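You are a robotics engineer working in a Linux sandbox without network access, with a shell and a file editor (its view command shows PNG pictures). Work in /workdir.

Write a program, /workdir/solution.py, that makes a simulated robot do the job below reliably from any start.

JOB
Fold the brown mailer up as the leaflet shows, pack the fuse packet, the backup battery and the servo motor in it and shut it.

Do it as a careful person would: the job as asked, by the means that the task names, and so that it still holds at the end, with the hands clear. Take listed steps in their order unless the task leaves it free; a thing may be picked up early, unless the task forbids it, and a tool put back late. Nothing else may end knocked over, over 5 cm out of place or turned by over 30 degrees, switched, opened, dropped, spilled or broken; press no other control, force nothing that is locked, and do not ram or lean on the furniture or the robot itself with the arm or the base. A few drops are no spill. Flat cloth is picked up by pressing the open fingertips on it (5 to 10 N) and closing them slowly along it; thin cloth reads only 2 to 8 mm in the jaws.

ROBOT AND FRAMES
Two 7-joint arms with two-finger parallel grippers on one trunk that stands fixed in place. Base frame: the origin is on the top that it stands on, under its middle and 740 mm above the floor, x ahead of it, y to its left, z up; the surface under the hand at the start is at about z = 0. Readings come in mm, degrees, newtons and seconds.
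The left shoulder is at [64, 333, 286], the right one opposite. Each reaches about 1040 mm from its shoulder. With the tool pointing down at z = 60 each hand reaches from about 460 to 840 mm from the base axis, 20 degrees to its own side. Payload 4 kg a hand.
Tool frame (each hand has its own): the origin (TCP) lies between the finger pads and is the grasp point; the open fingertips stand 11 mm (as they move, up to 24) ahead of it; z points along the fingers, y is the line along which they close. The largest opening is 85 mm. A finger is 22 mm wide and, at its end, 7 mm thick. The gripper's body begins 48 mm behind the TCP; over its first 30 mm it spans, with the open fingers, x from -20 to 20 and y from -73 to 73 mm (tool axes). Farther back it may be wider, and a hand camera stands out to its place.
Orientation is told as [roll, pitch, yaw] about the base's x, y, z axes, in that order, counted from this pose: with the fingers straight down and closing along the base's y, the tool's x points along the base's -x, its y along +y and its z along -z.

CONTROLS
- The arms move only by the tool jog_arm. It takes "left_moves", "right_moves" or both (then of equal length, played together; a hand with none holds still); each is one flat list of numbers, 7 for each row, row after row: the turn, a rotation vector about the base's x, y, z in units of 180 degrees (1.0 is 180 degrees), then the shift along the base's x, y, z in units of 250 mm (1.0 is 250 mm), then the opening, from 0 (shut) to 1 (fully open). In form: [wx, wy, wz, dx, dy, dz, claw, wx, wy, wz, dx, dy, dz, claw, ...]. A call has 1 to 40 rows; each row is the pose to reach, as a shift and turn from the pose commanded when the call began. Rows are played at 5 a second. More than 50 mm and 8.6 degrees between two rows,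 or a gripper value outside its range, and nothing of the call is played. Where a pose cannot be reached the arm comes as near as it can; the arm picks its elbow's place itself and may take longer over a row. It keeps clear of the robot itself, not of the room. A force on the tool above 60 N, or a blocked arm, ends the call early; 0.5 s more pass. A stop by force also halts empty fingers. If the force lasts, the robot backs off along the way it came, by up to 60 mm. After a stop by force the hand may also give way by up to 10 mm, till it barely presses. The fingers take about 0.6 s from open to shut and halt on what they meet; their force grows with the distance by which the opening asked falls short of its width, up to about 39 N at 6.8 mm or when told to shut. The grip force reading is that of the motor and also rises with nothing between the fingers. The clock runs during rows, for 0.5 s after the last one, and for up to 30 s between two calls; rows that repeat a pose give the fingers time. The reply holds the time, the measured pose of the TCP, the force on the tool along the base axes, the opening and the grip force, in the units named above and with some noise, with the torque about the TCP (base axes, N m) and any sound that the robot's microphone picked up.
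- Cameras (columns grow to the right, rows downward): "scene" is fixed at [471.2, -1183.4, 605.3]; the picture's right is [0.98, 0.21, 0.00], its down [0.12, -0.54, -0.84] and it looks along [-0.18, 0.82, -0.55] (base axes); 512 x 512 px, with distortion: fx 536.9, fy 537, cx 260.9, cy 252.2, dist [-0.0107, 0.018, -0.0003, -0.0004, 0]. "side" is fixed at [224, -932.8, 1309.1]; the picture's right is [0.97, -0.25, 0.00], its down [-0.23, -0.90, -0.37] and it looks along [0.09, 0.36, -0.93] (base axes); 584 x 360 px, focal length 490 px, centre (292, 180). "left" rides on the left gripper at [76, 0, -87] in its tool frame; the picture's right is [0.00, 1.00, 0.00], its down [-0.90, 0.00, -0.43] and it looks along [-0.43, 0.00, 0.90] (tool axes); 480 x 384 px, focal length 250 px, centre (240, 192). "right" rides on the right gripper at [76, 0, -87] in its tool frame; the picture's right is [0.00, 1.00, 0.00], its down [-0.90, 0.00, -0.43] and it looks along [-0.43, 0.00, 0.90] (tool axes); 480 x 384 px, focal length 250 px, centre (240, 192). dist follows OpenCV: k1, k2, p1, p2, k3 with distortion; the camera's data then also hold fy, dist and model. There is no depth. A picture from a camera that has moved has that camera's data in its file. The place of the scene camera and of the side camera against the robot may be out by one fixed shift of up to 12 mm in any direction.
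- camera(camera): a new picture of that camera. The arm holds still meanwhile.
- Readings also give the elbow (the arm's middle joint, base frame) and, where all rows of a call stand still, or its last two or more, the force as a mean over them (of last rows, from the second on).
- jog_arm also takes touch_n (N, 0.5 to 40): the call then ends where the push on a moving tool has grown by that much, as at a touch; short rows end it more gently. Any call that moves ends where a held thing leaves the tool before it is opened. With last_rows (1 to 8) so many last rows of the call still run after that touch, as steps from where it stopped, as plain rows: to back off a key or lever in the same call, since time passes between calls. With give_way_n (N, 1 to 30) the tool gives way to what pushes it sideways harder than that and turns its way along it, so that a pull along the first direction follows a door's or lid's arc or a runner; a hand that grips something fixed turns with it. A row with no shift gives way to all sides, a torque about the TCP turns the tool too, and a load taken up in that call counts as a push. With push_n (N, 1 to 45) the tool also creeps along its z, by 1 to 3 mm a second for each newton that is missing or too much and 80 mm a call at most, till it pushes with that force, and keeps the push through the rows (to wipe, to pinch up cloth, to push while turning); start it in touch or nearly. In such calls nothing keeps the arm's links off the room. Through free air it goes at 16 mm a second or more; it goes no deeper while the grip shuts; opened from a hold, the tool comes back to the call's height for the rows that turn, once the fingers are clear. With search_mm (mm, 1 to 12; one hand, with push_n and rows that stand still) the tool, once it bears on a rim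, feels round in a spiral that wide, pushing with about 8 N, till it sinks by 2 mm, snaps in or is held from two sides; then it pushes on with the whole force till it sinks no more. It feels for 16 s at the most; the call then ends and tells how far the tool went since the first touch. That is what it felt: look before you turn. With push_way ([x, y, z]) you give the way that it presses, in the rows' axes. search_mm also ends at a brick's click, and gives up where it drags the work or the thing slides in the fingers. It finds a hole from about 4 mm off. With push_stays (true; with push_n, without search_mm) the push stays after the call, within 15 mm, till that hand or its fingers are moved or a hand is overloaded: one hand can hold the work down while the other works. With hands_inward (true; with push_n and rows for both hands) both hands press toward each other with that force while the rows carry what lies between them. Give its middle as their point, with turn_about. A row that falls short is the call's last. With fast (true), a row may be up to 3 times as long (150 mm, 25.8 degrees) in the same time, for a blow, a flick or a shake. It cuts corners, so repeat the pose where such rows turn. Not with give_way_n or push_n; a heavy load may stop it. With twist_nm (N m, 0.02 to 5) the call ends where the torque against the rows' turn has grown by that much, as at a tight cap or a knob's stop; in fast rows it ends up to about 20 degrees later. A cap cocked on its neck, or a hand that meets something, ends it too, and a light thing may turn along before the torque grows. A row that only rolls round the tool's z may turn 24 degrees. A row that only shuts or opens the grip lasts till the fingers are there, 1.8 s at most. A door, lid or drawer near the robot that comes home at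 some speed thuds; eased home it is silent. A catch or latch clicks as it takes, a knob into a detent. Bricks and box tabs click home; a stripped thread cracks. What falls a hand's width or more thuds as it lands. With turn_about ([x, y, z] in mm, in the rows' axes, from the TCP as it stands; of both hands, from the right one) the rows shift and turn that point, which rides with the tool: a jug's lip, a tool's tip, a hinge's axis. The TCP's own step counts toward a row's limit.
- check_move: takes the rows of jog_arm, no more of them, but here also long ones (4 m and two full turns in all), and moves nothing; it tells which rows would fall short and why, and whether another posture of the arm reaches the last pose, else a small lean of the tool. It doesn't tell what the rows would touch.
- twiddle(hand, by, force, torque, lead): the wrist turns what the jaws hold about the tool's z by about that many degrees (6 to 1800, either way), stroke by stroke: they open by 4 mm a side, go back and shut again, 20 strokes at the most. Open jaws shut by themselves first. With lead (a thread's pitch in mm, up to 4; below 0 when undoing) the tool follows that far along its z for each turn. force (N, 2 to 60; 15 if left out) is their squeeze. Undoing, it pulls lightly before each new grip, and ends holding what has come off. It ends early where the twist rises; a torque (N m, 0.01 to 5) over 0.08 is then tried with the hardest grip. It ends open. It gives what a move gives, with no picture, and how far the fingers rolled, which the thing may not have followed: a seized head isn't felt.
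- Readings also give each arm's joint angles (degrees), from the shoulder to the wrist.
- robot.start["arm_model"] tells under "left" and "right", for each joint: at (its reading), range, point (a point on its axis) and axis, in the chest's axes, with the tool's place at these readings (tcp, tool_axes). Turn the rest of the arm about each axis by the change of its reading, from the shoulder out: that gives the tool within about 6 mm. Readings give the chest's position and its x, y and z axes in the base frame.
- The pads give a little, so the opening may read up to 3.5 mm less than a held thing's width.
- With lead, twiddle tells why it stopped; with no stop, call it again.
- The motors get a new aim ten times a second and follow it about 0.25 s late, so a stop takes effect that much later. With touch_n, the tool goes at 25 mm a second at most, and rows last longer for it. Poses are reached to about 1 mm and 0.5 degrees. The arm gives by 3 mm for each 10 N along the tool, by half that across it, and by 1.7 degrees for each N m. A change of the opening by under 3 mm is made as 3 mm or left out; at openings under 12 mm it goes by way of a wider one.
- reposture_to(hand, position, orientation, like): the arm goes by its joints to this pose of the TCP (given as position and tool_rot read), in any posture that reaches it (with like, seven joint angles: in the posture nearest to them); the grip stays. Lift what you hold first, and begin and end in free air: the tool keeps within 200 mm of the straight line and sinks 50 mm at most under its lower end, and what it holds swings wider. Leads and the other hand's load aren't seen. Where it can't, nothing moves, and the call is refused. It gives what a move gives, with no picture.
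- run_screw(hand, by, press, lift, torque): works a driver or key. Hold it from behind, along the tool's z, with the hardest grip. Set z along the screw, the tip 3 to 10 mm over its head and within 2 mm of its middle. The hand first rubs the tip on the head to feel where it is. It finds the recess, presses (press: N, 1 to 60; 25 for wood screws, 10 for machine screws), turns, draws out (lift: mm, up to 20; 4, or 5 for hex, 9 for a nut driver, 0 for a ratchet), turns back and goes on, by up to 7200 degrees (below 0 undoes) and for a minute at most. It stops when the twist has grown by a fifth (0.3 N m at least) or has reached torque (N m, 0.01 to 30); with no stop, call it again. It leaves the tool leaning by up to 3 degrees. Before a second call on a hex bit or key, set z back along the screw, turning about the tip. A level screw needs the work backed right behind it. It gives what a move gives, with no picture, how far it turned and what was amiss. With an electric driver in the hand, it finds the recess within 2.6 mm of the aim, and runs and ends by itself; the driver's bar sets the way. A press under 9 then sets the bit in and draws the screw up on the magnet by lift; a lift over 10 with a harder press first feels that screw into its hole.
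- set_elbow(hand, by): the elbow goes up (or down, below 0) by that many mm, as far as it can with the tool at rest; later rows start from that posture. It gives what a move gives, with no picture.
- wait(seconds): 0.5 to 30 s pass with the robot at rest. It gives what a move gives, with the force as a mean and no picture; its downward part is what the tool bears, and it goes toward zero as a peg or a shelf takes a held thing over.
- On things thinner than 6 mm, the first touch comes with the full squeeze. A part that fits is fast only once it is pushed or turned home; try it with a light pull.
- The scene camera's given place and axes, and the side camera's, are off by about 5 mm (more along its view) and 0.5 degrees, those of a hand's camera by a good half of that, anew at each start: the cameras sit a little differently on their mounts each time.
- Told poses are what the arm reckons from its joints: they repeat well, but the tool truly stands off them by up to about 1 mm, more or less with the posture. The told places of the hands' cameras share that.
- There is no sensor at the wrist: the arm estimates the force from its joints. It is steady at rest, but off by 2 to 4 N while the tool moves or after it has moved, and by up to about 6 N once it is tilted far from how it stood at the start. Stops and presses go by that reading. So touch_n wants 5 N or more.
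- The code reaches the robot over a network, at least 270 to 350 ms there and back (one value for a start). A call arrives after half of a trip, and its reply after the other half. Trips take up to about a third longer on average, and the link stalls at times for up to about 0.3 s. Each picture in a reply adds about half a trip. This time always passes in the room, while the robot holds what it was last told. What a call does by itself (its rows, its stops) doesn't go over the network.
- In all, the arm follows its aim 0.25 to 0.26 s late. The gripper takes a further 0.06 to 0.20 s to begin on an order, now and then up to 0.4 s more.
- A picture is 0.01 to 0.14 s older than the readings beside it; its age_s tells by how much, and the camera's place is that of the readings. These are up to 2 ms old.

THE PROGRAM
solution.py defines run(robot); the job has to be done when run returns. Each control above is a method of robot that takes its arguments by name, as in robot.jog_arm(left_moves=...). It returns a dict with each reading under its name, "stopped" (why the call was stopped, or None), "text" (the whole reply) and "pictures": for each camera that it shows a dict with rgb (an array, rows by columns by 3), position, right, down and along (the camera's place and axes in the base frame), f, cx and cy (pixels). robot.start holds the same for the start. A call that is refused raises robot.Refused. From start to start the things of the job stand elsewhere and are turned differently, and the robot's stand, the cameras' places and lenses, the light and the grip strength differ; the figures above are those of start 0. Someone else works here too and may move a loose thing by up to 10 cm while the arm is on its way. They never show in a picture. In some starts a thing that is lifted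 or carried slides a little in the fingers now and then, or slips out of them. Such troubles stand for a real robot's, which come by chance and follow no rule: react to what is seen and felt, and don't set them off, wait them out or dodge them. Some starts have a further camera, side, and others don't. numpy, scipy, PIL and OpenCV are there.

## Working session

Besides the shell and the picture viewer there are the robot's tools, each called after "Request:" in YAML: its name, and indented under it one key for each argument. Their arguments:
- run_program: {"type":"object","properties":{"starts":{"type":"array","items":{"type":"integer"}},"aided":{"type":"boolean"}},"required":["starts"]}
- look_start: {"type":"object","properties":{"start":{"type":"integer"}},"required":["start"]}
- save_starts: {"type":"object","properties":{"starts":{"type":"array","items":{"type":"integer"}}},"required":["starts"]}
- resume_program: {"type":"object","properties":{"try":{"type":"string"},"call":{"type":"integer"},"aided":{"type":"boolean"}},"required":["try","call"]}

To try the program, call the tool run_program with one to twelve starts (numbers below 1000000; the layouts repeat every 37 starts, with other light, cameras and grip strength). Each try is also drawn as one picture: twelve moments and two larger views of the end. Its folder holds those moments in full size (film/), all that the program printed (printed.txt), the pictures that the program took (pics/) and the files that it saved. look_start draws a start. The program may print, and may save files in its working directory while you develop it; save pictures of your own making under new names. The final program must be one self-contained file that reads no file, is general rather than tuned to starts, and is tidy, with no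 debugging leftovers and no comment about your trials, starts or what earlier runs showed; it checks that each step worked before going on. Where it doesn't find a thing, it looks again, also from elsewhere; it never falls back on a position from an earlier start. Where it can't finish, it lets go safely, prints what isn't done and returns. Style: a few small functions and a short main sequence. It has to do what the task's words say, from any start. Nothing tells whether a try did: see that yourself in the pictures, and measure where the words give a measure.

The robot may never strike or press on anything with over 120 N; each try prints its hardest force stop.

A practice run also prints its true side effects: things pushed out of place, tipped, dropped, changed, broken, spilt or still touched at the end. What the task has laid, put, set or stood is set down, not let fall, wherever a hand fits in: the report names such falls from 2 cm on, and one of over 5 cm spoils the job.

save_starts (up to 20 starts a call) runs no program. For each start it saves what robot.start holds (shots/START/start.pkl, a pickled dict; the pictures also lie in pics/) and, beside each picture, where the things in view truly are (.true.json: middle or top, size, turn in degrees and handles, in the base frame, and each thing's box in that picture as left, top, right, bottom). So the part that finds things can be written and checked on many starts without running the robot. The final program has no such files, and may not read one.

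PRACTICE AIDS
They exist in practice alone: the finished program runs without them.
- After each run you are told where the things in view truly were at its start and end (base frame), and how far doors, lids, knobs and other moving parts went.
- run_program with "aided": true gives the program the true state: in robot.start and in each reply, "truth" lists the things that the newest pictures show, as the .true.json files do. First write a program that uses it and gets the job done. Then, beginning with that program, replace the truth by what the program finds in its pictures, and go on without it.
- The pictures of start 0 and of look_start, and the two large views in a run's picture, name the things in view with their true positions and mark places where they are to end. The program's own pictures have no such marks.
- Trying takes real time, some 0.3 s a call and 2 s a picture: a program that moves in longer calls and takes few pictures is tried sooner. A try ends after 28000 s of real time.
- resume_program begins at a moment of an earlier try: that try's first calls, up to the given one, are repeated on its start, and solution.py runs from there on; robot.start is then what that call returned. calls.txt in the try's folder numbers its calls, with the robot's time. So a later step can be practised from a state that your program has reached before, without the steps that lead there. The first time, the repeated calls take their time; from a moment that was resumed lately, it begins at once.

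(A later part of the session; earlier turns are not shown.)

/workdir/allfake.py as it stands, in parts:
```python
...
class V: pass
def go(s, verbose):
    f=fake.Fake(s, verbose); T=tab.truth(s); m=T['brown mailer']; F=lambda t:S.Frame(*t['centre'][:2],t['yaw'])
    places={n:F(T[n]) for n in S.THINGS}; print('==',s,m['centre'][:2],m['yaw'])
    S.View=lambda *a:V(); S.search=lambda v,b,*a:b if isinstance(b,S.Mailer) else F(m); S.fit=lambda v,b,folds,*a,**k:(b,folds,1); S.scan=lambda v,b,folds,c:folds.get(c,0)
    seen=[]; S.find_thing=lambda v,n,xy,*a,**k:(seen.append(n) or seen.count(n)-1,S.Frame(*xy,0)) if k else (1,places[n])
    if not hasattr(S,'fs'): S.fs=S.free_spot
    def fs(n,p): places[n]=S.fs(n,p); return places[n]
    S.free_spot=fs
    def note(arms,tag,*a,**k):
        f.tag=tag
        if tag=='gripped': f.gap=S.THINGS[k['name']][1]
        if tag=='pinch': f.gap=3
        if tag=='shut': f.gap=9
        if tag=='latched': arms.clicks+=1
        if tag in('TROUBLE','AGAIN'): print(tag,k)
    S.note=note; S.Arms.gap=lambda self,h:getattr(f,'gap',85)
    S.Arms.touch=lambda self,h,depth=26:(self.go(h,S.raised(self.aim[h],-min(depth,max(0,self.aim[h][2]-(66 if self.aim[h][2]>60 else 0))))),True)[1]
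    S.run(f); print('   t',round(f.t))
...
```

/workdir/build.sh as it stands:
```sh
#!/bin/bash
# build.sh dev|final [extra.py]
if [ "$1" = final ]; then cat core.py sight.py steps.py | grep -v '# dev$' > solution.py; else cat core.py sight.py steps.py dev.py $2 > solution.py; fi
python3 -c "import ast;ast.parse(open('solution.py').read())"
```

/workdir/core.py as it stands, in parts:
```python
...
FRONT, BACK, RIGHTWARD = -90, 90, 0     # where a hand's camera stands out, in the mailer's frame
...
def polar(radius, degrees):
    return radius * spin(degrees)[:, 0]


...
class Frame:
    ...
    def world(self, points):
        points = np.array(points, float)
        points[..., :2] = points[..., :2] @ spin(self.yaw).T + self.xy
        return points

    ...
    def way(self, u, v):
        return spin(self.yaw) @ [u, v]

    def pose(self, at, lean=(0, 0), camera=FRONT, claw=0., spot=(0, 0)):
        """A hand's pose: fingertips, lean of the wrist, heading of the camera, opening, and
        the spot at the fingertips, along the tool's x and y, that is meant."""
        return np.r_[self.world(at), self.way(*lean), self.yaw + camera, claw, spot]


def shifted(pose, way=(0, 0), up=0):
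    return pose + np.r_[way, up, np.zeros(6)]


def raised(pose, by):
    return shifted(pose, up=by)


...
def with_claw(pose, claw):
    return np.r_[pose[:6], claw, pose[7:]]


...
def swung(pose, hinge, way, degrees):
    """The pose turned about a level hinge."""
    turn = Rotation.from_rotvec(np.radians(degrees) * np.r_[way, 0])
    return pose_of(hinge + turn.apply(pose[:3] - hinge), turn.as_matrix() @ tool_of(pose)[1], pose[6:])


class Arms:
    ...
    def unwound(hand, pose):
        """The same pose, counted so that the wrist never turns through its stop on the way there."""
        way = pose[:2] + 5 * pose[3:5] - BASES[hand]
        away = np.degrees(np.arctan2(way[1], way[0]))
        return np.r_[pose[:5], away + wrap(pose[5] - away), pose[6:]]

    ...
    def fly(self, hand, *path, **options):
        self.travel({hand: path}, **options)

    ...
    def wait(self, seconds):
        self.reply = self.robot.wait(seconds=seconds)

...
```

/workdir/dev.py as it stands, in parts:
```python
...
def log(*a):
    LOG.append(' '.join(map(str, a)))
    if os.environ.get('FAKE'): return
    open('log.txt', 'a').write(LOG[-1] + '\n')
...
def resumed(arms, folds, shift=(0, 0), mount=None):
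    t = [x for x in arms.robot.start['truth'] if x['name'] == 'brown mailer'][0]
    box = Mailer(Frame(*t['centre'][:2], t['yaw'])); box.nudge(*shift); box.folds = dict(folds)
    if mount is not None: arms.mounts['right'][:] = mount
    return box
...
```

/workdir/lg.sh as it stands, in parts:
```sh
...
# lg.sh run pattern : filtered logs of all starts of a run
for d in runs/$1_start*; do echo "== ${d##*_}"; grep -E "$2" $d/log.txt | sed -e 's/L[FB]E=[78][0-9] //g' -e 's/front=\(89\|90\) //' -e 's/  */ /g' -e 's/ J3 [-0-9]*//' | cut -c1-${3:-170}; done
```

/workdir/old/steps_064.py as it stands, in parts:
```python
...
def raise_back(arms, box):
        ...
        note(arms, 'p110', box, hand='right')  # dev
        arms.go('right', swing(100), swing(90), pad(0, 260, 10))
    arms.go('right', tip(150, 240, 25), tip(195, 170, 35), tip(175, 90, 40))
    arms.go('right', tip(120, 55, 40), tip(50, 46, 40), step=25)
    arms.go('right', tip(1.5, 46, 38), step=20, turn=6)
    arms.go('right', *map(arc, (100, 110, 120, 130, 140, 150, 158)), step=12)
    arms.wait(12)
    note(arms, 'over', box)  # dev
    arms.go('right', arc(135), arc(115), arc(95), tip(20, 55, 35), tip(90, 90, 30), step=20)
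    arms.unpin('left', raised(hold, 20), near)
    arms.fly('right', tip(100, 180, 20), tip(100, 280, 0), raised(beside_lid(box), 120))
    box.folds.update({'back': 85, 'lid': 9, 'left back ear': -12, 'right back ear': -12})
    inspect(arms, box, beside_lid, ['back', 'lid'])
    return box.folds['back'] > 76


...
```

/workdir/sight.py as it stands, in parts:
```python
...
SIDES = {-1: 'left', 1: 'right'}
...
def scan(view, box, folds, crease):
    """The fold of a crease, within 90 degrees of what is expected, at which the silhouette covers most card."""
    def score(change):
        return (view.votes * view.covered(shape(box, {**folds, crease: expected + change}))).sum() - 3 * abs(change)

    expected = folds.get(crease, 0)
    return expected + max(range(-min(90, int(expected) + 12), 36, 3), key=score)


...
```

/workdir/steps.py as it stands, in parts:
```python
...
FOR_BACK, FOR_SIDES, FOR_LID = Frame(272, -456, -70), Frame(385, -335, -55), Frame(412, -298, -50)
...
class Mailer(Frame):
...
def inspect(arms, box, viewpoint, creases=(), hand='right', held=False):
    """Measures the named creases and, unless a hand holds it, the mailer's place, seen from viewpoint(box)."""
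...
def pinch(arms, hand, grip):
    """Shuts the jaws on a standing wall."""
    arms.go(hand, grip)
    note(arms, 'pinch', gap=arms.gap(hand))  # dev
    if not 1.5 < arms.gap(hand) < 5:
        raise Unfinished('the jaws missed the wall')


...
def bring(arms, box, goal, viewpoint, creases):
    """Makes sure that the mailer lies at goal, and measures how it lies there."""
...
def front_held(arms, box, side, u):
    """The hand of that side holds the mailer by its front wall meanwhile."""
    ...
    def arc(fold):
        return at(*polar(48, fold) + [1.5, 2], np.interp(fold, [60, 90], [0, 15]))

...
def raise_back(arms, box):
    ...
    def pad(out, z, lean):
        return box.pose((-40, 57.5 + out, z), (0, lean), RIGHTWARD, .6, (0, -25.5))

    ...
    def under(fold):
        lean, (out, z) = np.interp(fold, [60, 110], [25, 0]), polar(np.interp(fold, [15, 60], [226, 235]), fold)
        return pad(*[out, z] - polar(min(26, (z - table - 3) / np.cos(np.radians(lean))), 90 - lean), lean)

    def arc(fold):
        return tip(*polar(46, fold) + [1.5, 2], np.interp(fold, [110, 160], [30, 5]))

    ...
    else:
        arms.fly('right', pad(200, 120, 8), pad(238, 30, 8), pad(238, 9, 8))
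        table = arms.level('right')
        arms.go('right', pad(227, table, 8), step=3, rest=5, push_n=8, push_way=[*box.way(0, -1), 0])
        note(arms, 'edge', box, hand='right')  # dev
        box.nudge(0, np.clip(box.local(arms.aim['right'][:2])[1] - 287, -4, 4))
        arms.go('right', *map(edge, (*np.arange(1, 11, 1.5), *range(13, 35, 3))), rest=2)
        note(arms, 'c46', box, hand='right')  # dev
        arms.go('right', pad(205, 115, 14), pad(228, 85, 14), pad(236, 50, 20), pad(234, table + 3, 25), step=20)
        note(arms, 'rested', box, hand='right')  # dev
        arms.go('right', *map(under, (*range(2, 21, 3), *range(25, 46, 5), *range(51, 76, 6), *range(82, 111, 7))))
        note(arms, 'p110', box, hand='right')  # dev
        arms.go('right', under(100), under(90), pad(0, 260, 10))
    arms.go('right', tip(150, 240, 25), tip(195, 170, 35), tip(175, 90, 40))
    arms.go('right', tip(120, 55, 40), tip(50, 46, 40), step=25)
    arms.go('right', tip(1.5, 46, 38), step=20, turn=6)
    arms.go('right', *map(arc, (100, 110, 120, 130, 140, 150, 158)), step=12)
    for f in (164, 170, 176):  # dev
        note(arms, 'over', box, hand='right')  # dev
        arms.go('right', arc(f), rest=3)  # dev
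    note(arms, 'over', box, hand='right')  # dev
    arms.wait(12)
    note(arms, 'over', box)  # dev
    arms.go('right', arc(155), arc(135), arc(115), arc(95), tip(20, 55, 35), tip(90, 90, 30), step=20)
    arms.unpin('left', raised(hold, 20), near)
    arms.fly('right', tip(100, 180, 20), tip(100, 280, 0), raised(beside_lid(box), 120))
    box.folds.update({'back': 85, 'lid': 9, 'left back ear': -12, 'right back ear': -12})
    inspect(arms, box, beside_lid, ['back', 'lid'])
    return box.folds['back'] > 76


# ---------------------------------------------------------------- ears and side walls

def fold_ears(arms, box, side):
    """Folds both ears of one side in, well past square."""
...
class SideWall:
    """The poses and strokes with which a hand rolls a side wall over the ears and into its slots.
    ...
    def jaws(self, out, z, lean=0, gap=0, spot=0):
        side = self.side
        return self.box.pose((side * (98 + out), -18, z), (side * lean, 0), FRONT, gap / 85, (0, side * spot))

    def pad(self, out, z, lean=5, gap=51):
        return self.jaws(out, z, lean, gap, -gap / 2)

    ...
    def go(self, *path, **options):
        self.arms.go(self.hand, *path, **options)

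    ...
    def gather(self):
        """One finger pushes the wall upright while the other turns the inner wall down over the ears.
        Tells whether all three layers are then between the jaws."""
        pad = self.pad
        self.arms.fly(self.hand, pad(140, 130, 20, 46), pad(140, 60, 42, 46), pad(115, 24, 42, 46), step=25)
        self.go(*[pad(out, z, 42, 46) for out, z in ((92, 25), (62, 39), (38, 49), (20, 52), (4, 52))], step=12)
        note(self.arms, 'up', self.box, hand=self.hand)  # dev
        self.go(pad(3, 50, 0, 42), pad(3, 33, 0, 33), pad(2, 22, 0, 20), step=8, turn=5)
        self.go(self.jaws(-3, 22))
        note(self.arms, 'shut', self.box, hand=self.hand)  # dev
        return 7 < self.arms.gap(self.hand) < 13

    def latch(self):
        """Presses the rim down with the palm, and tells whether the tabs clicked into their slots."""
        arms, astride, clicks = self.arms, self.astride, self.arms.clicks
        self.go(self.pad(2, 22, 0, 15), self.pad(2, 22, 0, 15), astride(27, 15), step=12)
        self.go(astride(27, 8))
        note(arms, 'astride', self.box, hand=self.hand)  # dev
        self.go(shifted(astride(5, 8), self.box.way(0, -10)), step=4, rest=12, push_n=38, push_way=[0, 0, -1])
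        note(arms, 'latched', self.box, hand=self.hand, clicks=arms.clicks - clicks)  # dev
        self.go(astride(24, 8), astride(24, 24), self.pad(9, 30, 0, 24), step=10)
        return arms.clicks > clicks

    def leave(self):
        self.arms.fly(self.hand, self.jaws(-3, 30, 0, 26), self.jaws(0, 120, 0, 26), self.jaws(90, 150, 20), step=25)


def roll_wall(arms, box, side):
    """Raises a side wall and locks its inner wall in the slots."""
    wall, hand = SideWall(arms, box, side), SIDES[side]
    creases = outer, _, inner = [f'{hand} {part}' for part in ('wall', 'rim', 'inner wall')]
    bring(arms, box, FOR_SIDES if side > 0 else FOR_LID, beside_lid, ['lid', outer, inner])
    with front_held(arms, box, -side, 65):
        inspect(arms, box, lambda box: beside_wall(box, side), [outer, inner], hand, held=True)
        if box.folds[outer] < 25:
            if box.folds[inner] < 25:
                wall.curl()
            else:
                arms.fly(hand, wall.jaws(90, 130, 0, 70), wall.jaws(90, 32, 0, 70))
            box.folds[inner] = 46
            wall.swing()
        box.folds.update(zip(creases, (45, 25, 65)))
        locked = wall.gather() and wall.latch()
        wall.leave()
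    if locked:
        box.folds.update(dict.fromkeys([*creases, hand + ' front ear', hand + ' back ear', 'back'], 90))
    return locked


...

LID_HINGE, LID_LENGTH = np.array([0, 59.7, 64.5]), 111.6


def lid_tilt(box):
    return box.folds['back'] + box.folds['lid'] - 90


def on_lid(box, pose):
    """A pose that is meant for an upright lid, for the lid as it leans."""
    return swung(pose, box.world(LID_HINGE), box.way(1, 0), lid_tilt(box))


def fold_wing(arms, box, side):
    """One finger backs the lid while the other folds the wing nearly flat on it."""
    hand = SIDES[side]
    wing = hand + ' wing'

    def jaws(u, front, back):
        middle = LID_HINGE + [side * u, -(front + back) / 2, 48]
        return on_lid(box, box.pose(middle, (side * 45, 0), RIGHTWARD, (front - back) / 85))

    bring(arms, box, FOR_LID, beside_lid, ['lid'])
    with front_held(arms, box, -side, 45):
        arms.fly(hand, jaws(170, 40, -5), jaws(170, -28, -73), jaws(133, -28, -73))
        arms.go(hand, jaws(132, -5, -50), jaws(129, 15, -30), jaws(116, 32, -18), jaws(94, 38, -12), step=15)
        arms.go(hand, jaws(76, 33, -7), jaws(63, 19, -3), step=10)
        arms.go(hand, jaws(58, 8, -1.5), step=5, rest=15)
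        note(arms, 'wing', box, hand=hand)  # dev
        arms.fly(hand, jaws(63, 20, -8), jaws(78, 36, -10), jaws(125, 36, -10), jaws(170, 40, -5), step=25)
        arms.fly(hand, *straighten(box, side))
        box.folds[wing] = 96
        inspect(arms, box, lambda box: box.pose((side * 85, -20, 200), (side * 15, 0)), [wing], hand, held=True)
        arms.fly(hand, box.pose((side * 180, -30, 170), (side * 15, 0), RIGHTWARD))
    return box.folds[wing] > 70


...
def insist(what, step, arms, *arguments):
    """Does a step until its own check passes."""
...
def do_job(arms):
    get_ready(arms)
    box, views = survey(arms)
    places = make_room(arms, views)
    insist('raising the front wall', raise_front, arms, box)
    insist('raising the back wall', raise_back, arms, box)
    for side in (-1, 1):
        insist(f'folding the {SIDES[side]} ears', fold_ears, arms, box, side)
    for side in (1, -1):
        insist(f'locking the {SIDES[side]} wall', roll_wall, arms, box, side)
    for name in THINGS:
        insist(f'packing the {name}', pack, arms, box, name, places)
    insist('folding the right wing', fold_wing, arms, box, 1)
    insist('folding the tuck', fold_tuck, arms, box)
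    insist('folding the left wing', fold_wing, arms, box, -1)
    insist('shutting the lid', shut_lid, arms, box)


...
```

View /workdir/v/a.png

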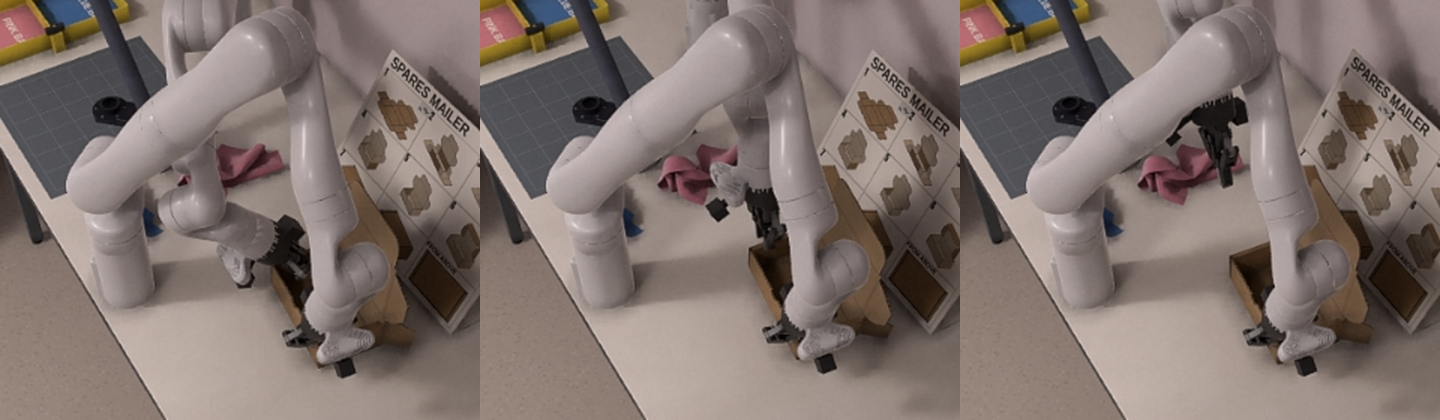

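```bash
cd /workdir
python3 - <<'E'
s=open('steps.py').read()
# back wall
old=s[s.index("    for f in (164, 170, 176):"):s.index("    arms.wait(12)")]
s=s.replace(old,'')
s=s.replace("arms.go('right', arc(155), arc(135), arc(115)","arms.go('right', arc(135), arc(115)")
s=s.replace("arms.go('right', pad(205, 115, 14), pad(228, 85, 14),","arms.fly('right', pad(205, 115, 14), pad(228, 85, 14),")
s=s.replace("polar(np.interp(fold, [15, 60], [226, 235]), fold)","polar(np.interp(fold, [15, 60], [224, 232]), fold)")
s=s.replace("(100, 110, 120, 130, 140, 150, 158)","(100, 110, 120, 130, 140, 150, 158, 164)")
s=s.replace("box.folds.update({'back': 85, 'lid': 9,","box.folds.update({'back': 85, 'lid': 13,")
# wall
old=s[s.index("        note(self.arms, 'shut'"):s.index("def roll_wall")]
s=s.replace(old,'''        note(self.arms, 'shut', self.box, hand=self.hand)  # dev
        return 7 < self.arms.gap(self.hand) < 30

    def latch(self):
        """Presses the rim down with the palm, and tells whether the tabs clicked into their slots.
        Where a raised ear has kept the jaws apart, they are shut while the palm presses."""
        arms, astride, clicks = self.arms, self.astride, self.arms.clicks
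        gap = max(arms.gap(self.hand) - 1.5, 8)
        self.go(*[self.pad(2, 22, 0, gap + 7)] * 2, astride(27, gap + 7), step=12)
        self.go(astride(27, gap))
        note(arms, 'astride', self.box, hand=self.hand)  # dev
        gaps = [gap] * 12 + ([0] * 6 + [8] * 10 if gap > 10 else [])
        self.go(*[shifted(astride(5, gap), self.box.way(0, -10)) for gap in gaps],
                step=4, push_n=38, push_way=[0, 0, -1])
        note(arms, 'latched', self.box, hand=self.hand, clicks=arms.clicks - clicks)  # dev
        arms.aim[self.hand] = raised(arms.aim[self.hand], -23)      # the arm's give
        return arms.clicks > clicks

    def leave(self):
        self.go(with_claw(self.arms.aim[self.hand], .55), rest=2)
        self.arms.fly(self.hand, self.jaws(-3, 45, 0, 47), step=15)
        self.arms.fly(self.hand, self.jaws(0, 120, 0, 47), self.jaws(90, 150, 20, 47), step=25)


''')
# lid helpers move up, new stage
old=s[s.index("LID_HINGE, LID_LENGTH"):s.index("def fold_wing")]
s=s.replace(old,'')
new='''LID_HINGE, LID_LENGTH = np.array([0, 59.7, 64.5]), 111.6


def lid_tilt(box):
    return box.folds['back'] + box.folds['lid'] - 90


def on_lid(box, pose):
    """A pose that is meant for an upright lid, for the lid as it leans."""
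    return swung(pose, box.world(LID_HINGE), box.way(1, 0), lid_tilt(box))


def lean_lid(arms, box):
    """Pinches the lid from the side and bends it back, so that its wings are out of the side walls' way."""
    def grip(tilt, claw=0., u=65):
        hinge = LID_HINGE + [0, 63 * np.cos(np.radians(min(box.folds['back'], 88))), 0]
        return swung(box.pose(hinge + [u, 0, 70], (45, 0), RIGHTWARD, claw), box.world(hinge), box.way(1, 0), tilt)

    bring(arms, box, FOR_SIDES, beside_lid, ['back', 'lid'])
    tilt = lid_tilt(box)
    with front_held(arms, box, -1, 70):
        arms.fly('right', grip(tilt, .6, 170), grip(tilt, .6))
        pinch(arms, 'right', grip(tilt))
        arms.go('right', *map(grip, np.linspace(tilt, -22, 8)), rest=20)
        note(arms, 'bent', box, hand='right')  # dev
        arms.fly('right', grip(-14), grip(-7), grip(-7, .4), grip(-7, .4, 170), step=25)
    box.folds['lid'] = 0
    inspect(arms, box, beside_lid, ['back', 'lid'])
    return lid_tilt(box) < 1


'''
s=s.replace("# ---------------------------------------------------------------- ears and side walls\n\n","# ---------------------------------------------------------------- ears and side walls\n\n"+new)
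s=s.replace("    for side in (-1, 1):\n        insist(f'folding the {SIDES[side]} ears'","    insist('leaning the lid back', lean_lid, arms, box)\n    for side in (-1, 1):\n        insist(f'folding the {SIDES[side]} ears'")
open('steps.py','w').write(s)
v=open('sight.py').read()
v=v.replace("within 90 degrees of what is expected, at which","near what is expected or short of it, at which").replace("range(-min(90, int(expected) + 12), 36, 3)","range(-min(105, int(expected) + 21), 36, 3)")
open('sight.py','w').write(v)
E
cat > x1.py <<'E'
def do_job(arms):
    box=resumed(arms,{}, shift=(-1.2,-2.3)); box.yaw+=.4
    w=SideWall(arms,box,1); arms.aim['right']=arms.unwound('right',w.jaws(-3,22))
    log(w.latch()); w.leave(); note(arms,'left',box,hand='right')
def clear_hands(arms): pass
E
./build.sh dev && timeout 550 python3 allfake.py 33 2>&1 | cut -c1-160 | head -20; ./build.sh dev x1.py
```

```text
/workdir/solution.py:1172: UserWarning: Gimbal lock detected. Setting third angle to zero since it is not possible to uniquely determine all angles.
  rep = f(**k); s.n += 1; s.truth = rep.get('truth'); s.clock = rep.get('clock', s.clock)
== 33 [318.0, -444.0] -69.0
[54 t=165 after bent] r: J4 34..67 J5 -20..-18 J6 99..117 J7 -43..-36  <<<<< SHORT [6. 1.] gap (71, 20, 33) low 70 self 279
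[128 t=359 after shut] l: J4 39..61 J5 -1..26 J6 61..87 J7 58..77 gap (16, 21, 34) low 47 self 247
[129 t=360 after shut] l: J4 40..40 J5 27..27 J6 87..87 J7 57..57 gap (16, 21, 34) low 47 self 247
[130 t=365 after astride] l: J4 37..40 J5 29..35 J6 88..89 J7 54..57 gap (16, 21, 34) low 25 self 247
[131 t=366 after latched] l: J4 38..38 J5 36..36 J6 89..89 J7 53..53 gap (22, 21, 34) low 22 self 247
[168 t=459 after pinch] r: J4 15..93 J5 -22..-2 J6 63..117 J7 -42..-29  <<<<< SHORT [30.  6.] gap (73, 15, 31) low 70 self 281
   t 600
```

Request:
resume_program:
  try: "runs/065_start17"
  call: 117
  aided: true

```text
start 17: the program ran to its end; ended at 335 s after 6 calls; force stops 0; side effects: spares mailer front is still touched; picture: runs/069_start17/film.png
truly, at the start (base frame, mm): brown mailer middle [399.0, -441.0, 2.0], turned 44.0 degrees; fuse packet middle [547.0, -599.0, 9.0], turned -3.0 degrees; brown mailer inside top [396.0, -438.0, 3.0], turned 44.0 degrees; backup battery middle [648.0, -528.0, 9.0], turned 83.0 degrees; servo motor middle [577.0, -487.0, 9.0], turned 109.0 degrees; leaflet middle [547.0, -81.0, 133.0], turned -44.0 degrees; brown mailer front wall middle [461.0, -504.0, 2.0], turned to 0.0 degrees (shut 90.0, open 0.0); brown mailer left front ear middle [374.0, -588.0, 2.0], turned to -0.0 degrees (shut 90.0, open 0.0); brown mailer left outer wall middle [306.0, -532.0, 2.0], turned to -0.0 degrees (shut 90.0, open 0.0); brown mailer right front ear middle [546.0, -419.0, 2.0], turned to -0.0 degrees (shut 90.0, open 0.0); brown mailer left wall top middle [281.0, -556.0, 2.0], turned to -0.0 degrees (shut 90.0, open 0.0); brown mailer left inner wall middle [257.0, -580.0, 2.0], turned to -0.0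 degrees (shut 90.0, open 0.0); model arm hand middle [820.0, -682.0, 270.0], turned to -0.0 degrees (shut -15.0, open 90.0); brown mailer right outer wall middle [492.0, -350.0, 2.0], turned to -0.0 degrees (shut 90.0, open 0.0); model arm forearm middle [820.0, -670.0, 213.0], turned to -0.0 degrees (shut -15.0, open 95.0); brown mailer back wall middle [337.0, -377.0, 2.0], turned to -0.0 degrees (shut 90.0, open 0.0)
truly, at the end (base frame, mm): brown mailer middle [380.0, -333.0, 2.0], turned -55.0 degrees; fuse packet middle [547.0, -599.0, 9.0], turned -3.0 degrees; brown mailer inside top [383.0, -331.0, 3.0], turned -55.0 degrees; backup battery middle [648.0, -528.0, 9.0], turned 83.0 degrees; servo motor middle [469.0, -660.0, 9.0], turned 45.0 degrees; brown mailer left front ear middle [297.0, -272.0, 33.0], turned to 82.9 degrees (shut 90.0, open 0.0); brown mailer front wall middle [333.0, -367.0, 33.0], turned to 89.7 degrees (shut 90.0, open 0.0); brown mailer left outer wall middle [304.0, -227.0, 3.0], turned to 0.2 degrees (shut 90.0, open 0.0); brown mailer left back ear middle [352.0, -231.0, 36.0], turned to 79.7 degrees (shut 90.0, open 0.0); brown mailer right lid wing middle [487.0, -392.0, 119.0], turned to 13.3 degrees (shut 90.0, open 0.0); brown mailer left wall top middle [284.0, -199.0, 3.0], turned to 0.9 degrees (shut 90.0, open 0.0); brown mailer right wall top middle [459.0, -446.0, 54.0], turned to 39.1 degrees (shut 90.0, open 0.0); brown mailer right inner wall middle [442.0, -422.0, 67.0], turned to 72.1 degrees (shut 90.0, open 0.0); brown mailer left lid wing middle [365.0, -209.0, 121.0], turned to -1.1 degrees (shut 90.0, open 0.0); brown mailer back wall middle [430.0, -298.0, 33.0], turned to 82.0 degrees (shut 90.0, open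 0.0); brown mailer lid middle [428.0, -300.0, 120.0], turned to 15.2 degrees (shut 90.0, open 0.0)
truly, parts that move: brown mailer front wall turns from 90 (shut) to 0 (open) degrees: 0 at the start, 0 to 89.9 on the way, 89.7 at the end; brown mailer left front ear turns from 90 (shut) to 0 (open) degrees: -0 at the start, -0 to 82.9 on the way, 82.9 at the end; brown mailer left outer wall turns from 90 (shut) to 0 (open) degrees: -0 at the start, -0 to 0.7 on the way, 0.2 at the end; brown mailer right front ear turns from 90 (shut) to 0 (open) degrees: -0 at the start, -0 to 90 on the way, 89.2 at the end; brown mailer left wall top turns from 90 (shut) to 0 (open) degrees: -0 at the start, -0 to 0.9 on the way, 0.9 at the end; brown mailer left inner wall turns from 90 (shut) to 0 (open) degrees: -0 at the start, -0 to -0 on the way, -0 at the end; model arm hand turns from -15 (shut) to 90 (open) degrees: -0 at the start, -0 to -0 on the way, -0 at the end; brown mailer right outer wall turns from 90 (shut) to 0 (open) degrees: -0 at the start, -0 to 90.4 on the way, 85.1 at the end
```

```bash
cd /workdir && sed -e 's/  */ /g; s/ J3 [-0-9]*//' runs/069_start17/log.txt | cut -c1-190
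```

```text
#2 t320 astride err[-3.1 15.2 2.6] | back=78 front=87 LBE=80 LFE=83 RBE=89 RFE=90 RIW=115 RLW=13 ROW=90 RWT=40 | r [83 30 29] F[ -8 -12 13] gap 30.1
#3 t328 latched err[-0.2 10.7 1.6] tilt 1 clicks=0 | back=81 front=88 LBE=80 LFE=83 RBE=90 RFE=90 RIW=123 RLW=13 ROW=90 RWT=52 | r [93 24 21] F[-10 -4 37] gap 14.4 o[-61 -51 40]
False
#6 t335 left err[-2.2 1. -0.4] | back=82 front=90 LBE=80 LFE=83 lid=15 RIW=72 RLW=13 RWT=39 | r [188 -19 150] F[ 1 0 -1] gap 46.4
end
```

```bash
cd /workdir && python3 - <<'E'
s=open('steps.py').read()
old=s[s.index("        self.go(pad(3, 50, 0, 42)"):s.index("        note(arms, 'latched'")]
s=s.replace(old,'''        self.go(pad(3, 46, 0, 49), pad(3, 31, 0, 39), pad(2, 19, 0, 26), step=8, turn=5)
        note(self.arms, 'down', self.box, hand=self.hand)  # dev
        self.go(self.jaws(-3, 12), step=8, rest=3)
        note(self.arms, 'shut', self.box, hand=self.hand)  # dev
        return 7 < self.arms.gap(self.hand) < 14

    def latch(self):
        """Presses the rim down with the palm, and tells whether the tabs clicked into their slots."""
        arms, astride, clicks = self.arms, self.astride, self.arms.clicks
        self.go(self.pad(2, 12, 0, 15), self.pad(2, 12, 0, 15), astride(27, 15), step=12)
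        self.go(astride(27, 8))
        note(arms, 'astride', self.box, hand=self.hand)  # dev
        self.go(shifted(astride(5, 8), self.box.way(0, -10)), step=4, rest=12, push_n=38, push_way=[0, 0, -1])
''')
s=s.replace('''def lean_lid(arms, box):''','''def from_side(box, side, place, gap):
    """The jaws across the upright lid, reaching in from one side; the place is told from the lid's hinge."""
    lean = np.interp(place[0], [120, 170], [45, 28])
    return box.pose(LID_HINGE + np.multiply(place, [side, 1, 1]), (side * lean, 0), RIGHTWARD, gap / 85)


def lean_lid(arms, box):''')
old=s[s.index("    def grip(tilt, claw=0., u=65):"):s.index("    box.folds['lid'] = 0\n")]
s=s.replace(old,'''    def grip(tilt, gap=0, u=65):
        return swung(from_side(box, 1, (u, behind, 70), gap), box.world(LID_HINGE + [0, behind, 0]), box.way(1, 0), tilt)

    bring(arms, box, FOR_SIDES, beside_lid, ['back', 'lid'])
    tilt, behind = lid_tilt(box), polar(63, min(box.folds['back'], 86))[0]
    with front_held(arms, box, -1, 70):
        arms.fly('right', grip(tilt, 50, 170), grip(tilt, 50, 120), grip(tilt, 50))
        pinch(arms, 'right', grip(tilt))
        arms.go('right', *map(grip, np.linspace(tilt, -22, 8)), rest=20)
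        note(arms, 'bent', box, hand='right')  # dev
        arms.fly('right', grip(-14), grip(-7), grip(-7, 34), grip(-7, 34, 120), grip(-7, 34, 170), step=25)
''')
s=s.replace('''        middle = LID_HINGE + [side * u, -(front + back) / 2, 48]
        return on_lid(box, box.pose(middle, (side * 45, 0), RIGHTWARD, (front - back) / 85))
''','''        return on_lid(box, from_side(box, side, (u, -(front + back) / 2, 48), front - back))
''')
open('steps.py','w').write(s)
a=open('allfake.py').read()
a=a.replace("S.scan=lambda v,b,folds,c:folds.get(c,0)","S.scan=lambda v,b,folds,c:-6 if c=='lid' and folds.get(c)==0 else folds.get(c,0)")
open('allfake.py','w').write(a)
E
./build.sh dev && timeout 550 python3 allfake.py 33 v 2>/dev/null | cut -c1-150 > v/f.txt; grep -E "SHORT|TROUBLE|AGAIN" v/f.txt; grep -n -E "after (wing|tuck)" v/f.txt | head -40
```

```text
173:[172 t=472 after wing] r: J4 50..64 J5 -22..-13 J6 95..106 J7 -35..-33 gap (77, 20, 32) low 70 self 292
174:[173 t=474 after wing] r: J4 56..78 J5 -25..-12 J6 79..103 J7 -30..-21 gap (91, 20, 32) low 70 self 305
175:[174 t=478 after wing] r: J4 79..92 J5 -13..-12 J6 76..79 J7 -119..-33 gap (84, 12, 0) low 70 self 227
184:[183 t=506 after tuck] l: J4 125..127 J5 -18..-15 J6 -98..-98 J7 71..112 gap (127, 4, 10) low 70 self 236
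185:[184 t=511 after tuck] l: J4 90..145 J5 -20..-2 J6 -116..49 J7 -12..71 gap (125, 0, 10) low 70 self 236
186:[185 t=514 after tuck] r: J4 75..108 J5 -13..-9 J6 52..81 J7 -24..-23 gap (156, 15, 32) low 67 self 235
187:[186 t=515 after tuck] r: J4 82..94 J5 -7..-1 J6 66..75 J7 -36..-26 gap (162, 15, 32) low 201 self 274
195:[194 t=534 after wing] l: J4 113..122 J5 -7..-5 J6 -19..8 J7 -4..-4 gap (132, 0, 7) low 70 self 236
196:[195 t=537 after wing] l: J4 90..126 J5 -8..-2 J6 -12..49 J7 -12..-1 gap (155, 15, 32) low 70 self 236
197:[196 t=540 after wing] l: J4 70..88 J5 -1..11 J6 50..58 J7 -6..68 gap (91, 16, 32) low 70 self 236
```

```bash
cd /workdir && sed -n '165,200p' v/f.txt | cut -c1-120; sed -n '50,58p' v/f.txt | cut -c1-120
```

```text
[164 t=449 after set] r: J4 129..129 J5 -20..-20 J6 33..33 J7 -118..-118 gap (105, 6, 3) low 165 self 167
[165 t=453 after packed] r: J4 100..126 J5 -17..2 J6 35..56 J7 -113..-39 gap (117, 6, 3) low 167 self 174
[166 t=457 after inspect] l: J4 78..101 J5 -2..11 J6 29..37 J7 -20..54 gap (108, 20, 32) low 67 self 260
[167 t=458 after inspect] l: J4 79..79 J5 1..1 J6 30..30 J7 -21..-21 gap (116, 20, 33) low 70 self 260
[168 t=461 after pinch] r: J4 35..91 J5 -18..-1 J6 64..111 J7 -43..-36 gap (69, 20, 32) low 70 self 289
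[169 t=463 after pinch] r: J4 38..58 J5 -19..-18 J6 102..109 J7 -42..-35 gap (75, 20, 32) low 70 self 297
[170 t=465 after pinch] r: J4 60..64 J5 -21..-20 J6 99..101 J7 -35..-35 gap (79, 20, 32) low 70 self 293
[171 t=469 after pinch] r: J4 64..64 J5 -22..-21 J6 98..99 J7 -35..-35 gap (76, 20, 32) low 70 self 296
[172 t=472 after wing] r: J4 50..64 J5 -22..-13 J6 95..106 J7 -35..-33 gap (77, 20, 32) low 70 self 292
[173 t=474 after wing] r: J4 56..78 J5 -25..-12 J6 79..103 J7 -30..-21 gap (91, 20, 32) low 70 self 305
[174 t=478 after wing] r: J4 79..92 J5 -13..-12 J6 76..79 J7 -119..-33 gap (84, 12, 0) low 70 self 227
[175 t=482 after inspect] r: J4 78..91 J5 -11..-3 J6 76..78 J7 -113..-30 gap (90, 12, 0) low 70 self 235
[176 t=484 after inspect] l: J4 78..102 J5 2..9 J6 29..37 J7 -29..-21 gap (113, 20, 33) low 67 self 304
[177 t=486 after inspect] r: J4 86..100 J5 -2..2 J6 56..70 J7 -39..-32 gap (138, 15, 34) low 173 self 260
[178 t=489 after inspect] r: J4 97..108 J5 -12..-2 J6 52..69 J7 -35..-24 gap (130, 15, 33) low 67 self 235
[179 t=490 after inspect] r: J4 107..107 J5 -12..-12 J6 52..52 J7 -23..-23 gap (130, 15, 33) low 70 self 236
[180 t=493 after pinch] l: J4 107..138 J5 -13..9 J6 -102..23 J7 -26..-8 gap (135, 0, 10) low 70 self 236
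[181 t=494 after pinch] l: J4 130..130 J5 -11..-11 J6 -95..-95 J7 -9..-9 gap (158, 0, 10) low 70 self 236
[182 t=503 after pinch] l: J4 125..130 J5 -20..-11 J6 -98..-93 J7 -5..114 gap (127, 0, 10) low 70 self 236
[183 t=506 after tuck] l: J4 125..127 J5 -18..-15 J6 -98..-98 J7 71..112 gap (127, 4, 10) low 70 self 236
[184 t=511 after tuck] l: J4 90..145 J5 -20..-2 J6 -116..49 J7 -12..71 gap (125, 0, 10) low 70 self 236
[185 t=514 after tuck] r: J4 75..108 J5 -13..-9 J6 52..81 J7 -24..-23 gap (156, 15, 32) low 67 self 235
[186 t=515 after tuck] r: J4 82..94 J5 -7..-1 J6 66..75 J7 -36..-26 gap (162, 15, 32) low 201 self 274
[187 t=517 after inspect] r: J4 98..101 J5 -1..-1 J6 56..61 J7 -36..-36 gap (167, 15, 32) low 196 self 260
[188 t=520 after inspect] r: J4 97..108 J5 -13..-4 J6 52..70 J7 -33..-23 gap (155, 15, 32) low 67 self 235
[189 t=521 after inspect] r: J4 108..108 J5 -13..-13 J6 53..53 J7 -22..-22 gap (155, 15, 32) low 70 self 236
[190 t=523 after pinch] l: J4 99..122 J5 -4..-2 J6 -15..36 J7 -11..3 gap (182, 15, 32) low 70 self 236
[191 t=526 after pinch] l: J4 118..122 J5 -9..-3 J6 -22..-16 J7 -1..2 gap (149, 0, 10) low 70 self 236
[192 t=528 after pinch] l: J4 113..116 J5 -9..-8 J6 -18..-16 J7 -1..-1 gap (132, 0, 7) low 70 self 236
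[193 t=532 after pinch] l: J4 112..112 J5 -7..-5 J6 -15..-15 J7 -4..-1 gap (133, 0, 7) low 70 self 236
[194 t=534 after wing] l: J4 113..122 J5 -7..-5 J6 -19..8 J7 -4..-4 gap (132, 0, 7) low 70 self 236
[195 t=537 after wing] l: J4 90..126 J5 -8..-2 J6 -12..49 J7 -12..-1 gap (155, 15, 32) low 70 self 236
[196 t=540 after wing] l: J4 70..88 J5 -1..11 J6 50..58 J7 -6..68 gap (91, 16, 32) low 70 self 236
[197 t=544 after inspect] l: J4 72..93 J5 0..9 J6 45..57 J7 -19..62 gap (93, 14, 32) low 70 self 236
[198 t=547 after inspect] r: J4 75..108 J5 -13..-10 J6 52..81 J7 -24..-22 gap (126, 15, 33) low 67 self 235
[199 t=548 after inspect] r: J4 84..101 J5 -8..-1 J6 56..72 J7 -36..-26 gap (130, 15, 33) low 181 self 260
[49 t=151 after inspect] l: J4 80..107 J5 14..19 J6 10..36 J7 -31..-29 gap (88, 15, 35) low 67 self 243
[50 t=152 after inspect] l: J4 80..80 J5 14..14 J6 29..29 J7 -29..-29 gap (97, 20, 33) low 70 self 243
[51 t=155 after pinch] r: J4 66..99 J5 -24..-5 J6 59..97 J7 -30..-20 gap (90, 20, 33) low 70 self 263
[52 t=156 after pinch] r: J4 78..78 J5 -24..-24 J6 90..90 J7 -20..-20 gap (90, 20, 33) low 70 self 276
[53 t=162 after pinch] r: J4 51..78 J5 -25..-17 J6 90..112 J7 -51..-19 gap (61, 19, 33) low 70 self 275
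[54 t=165 after bent] r: J4 52..67 J5 -20..-12 J6 97..108 J7 -43..-35 gap (71, 20, 33) low 70 self 279
[55 t=168 after bent] l: J4 80..99 J5 13..14 J6 29..36 J7 -30..-28 gap (56, 15, 33) low 67 self 326
[56 t=169 after bent] r: J4 70..105 J5 -10..-2 J6 54..85 J7 -33..-32 gap (98, 15, 33) low 170 self 243
[57 t=171 after inspect] r: J4 105..105 J5 -1..-1 J6 54..54 J7 -34..-34 gap (113, 15, 34) low 173 self 243
```

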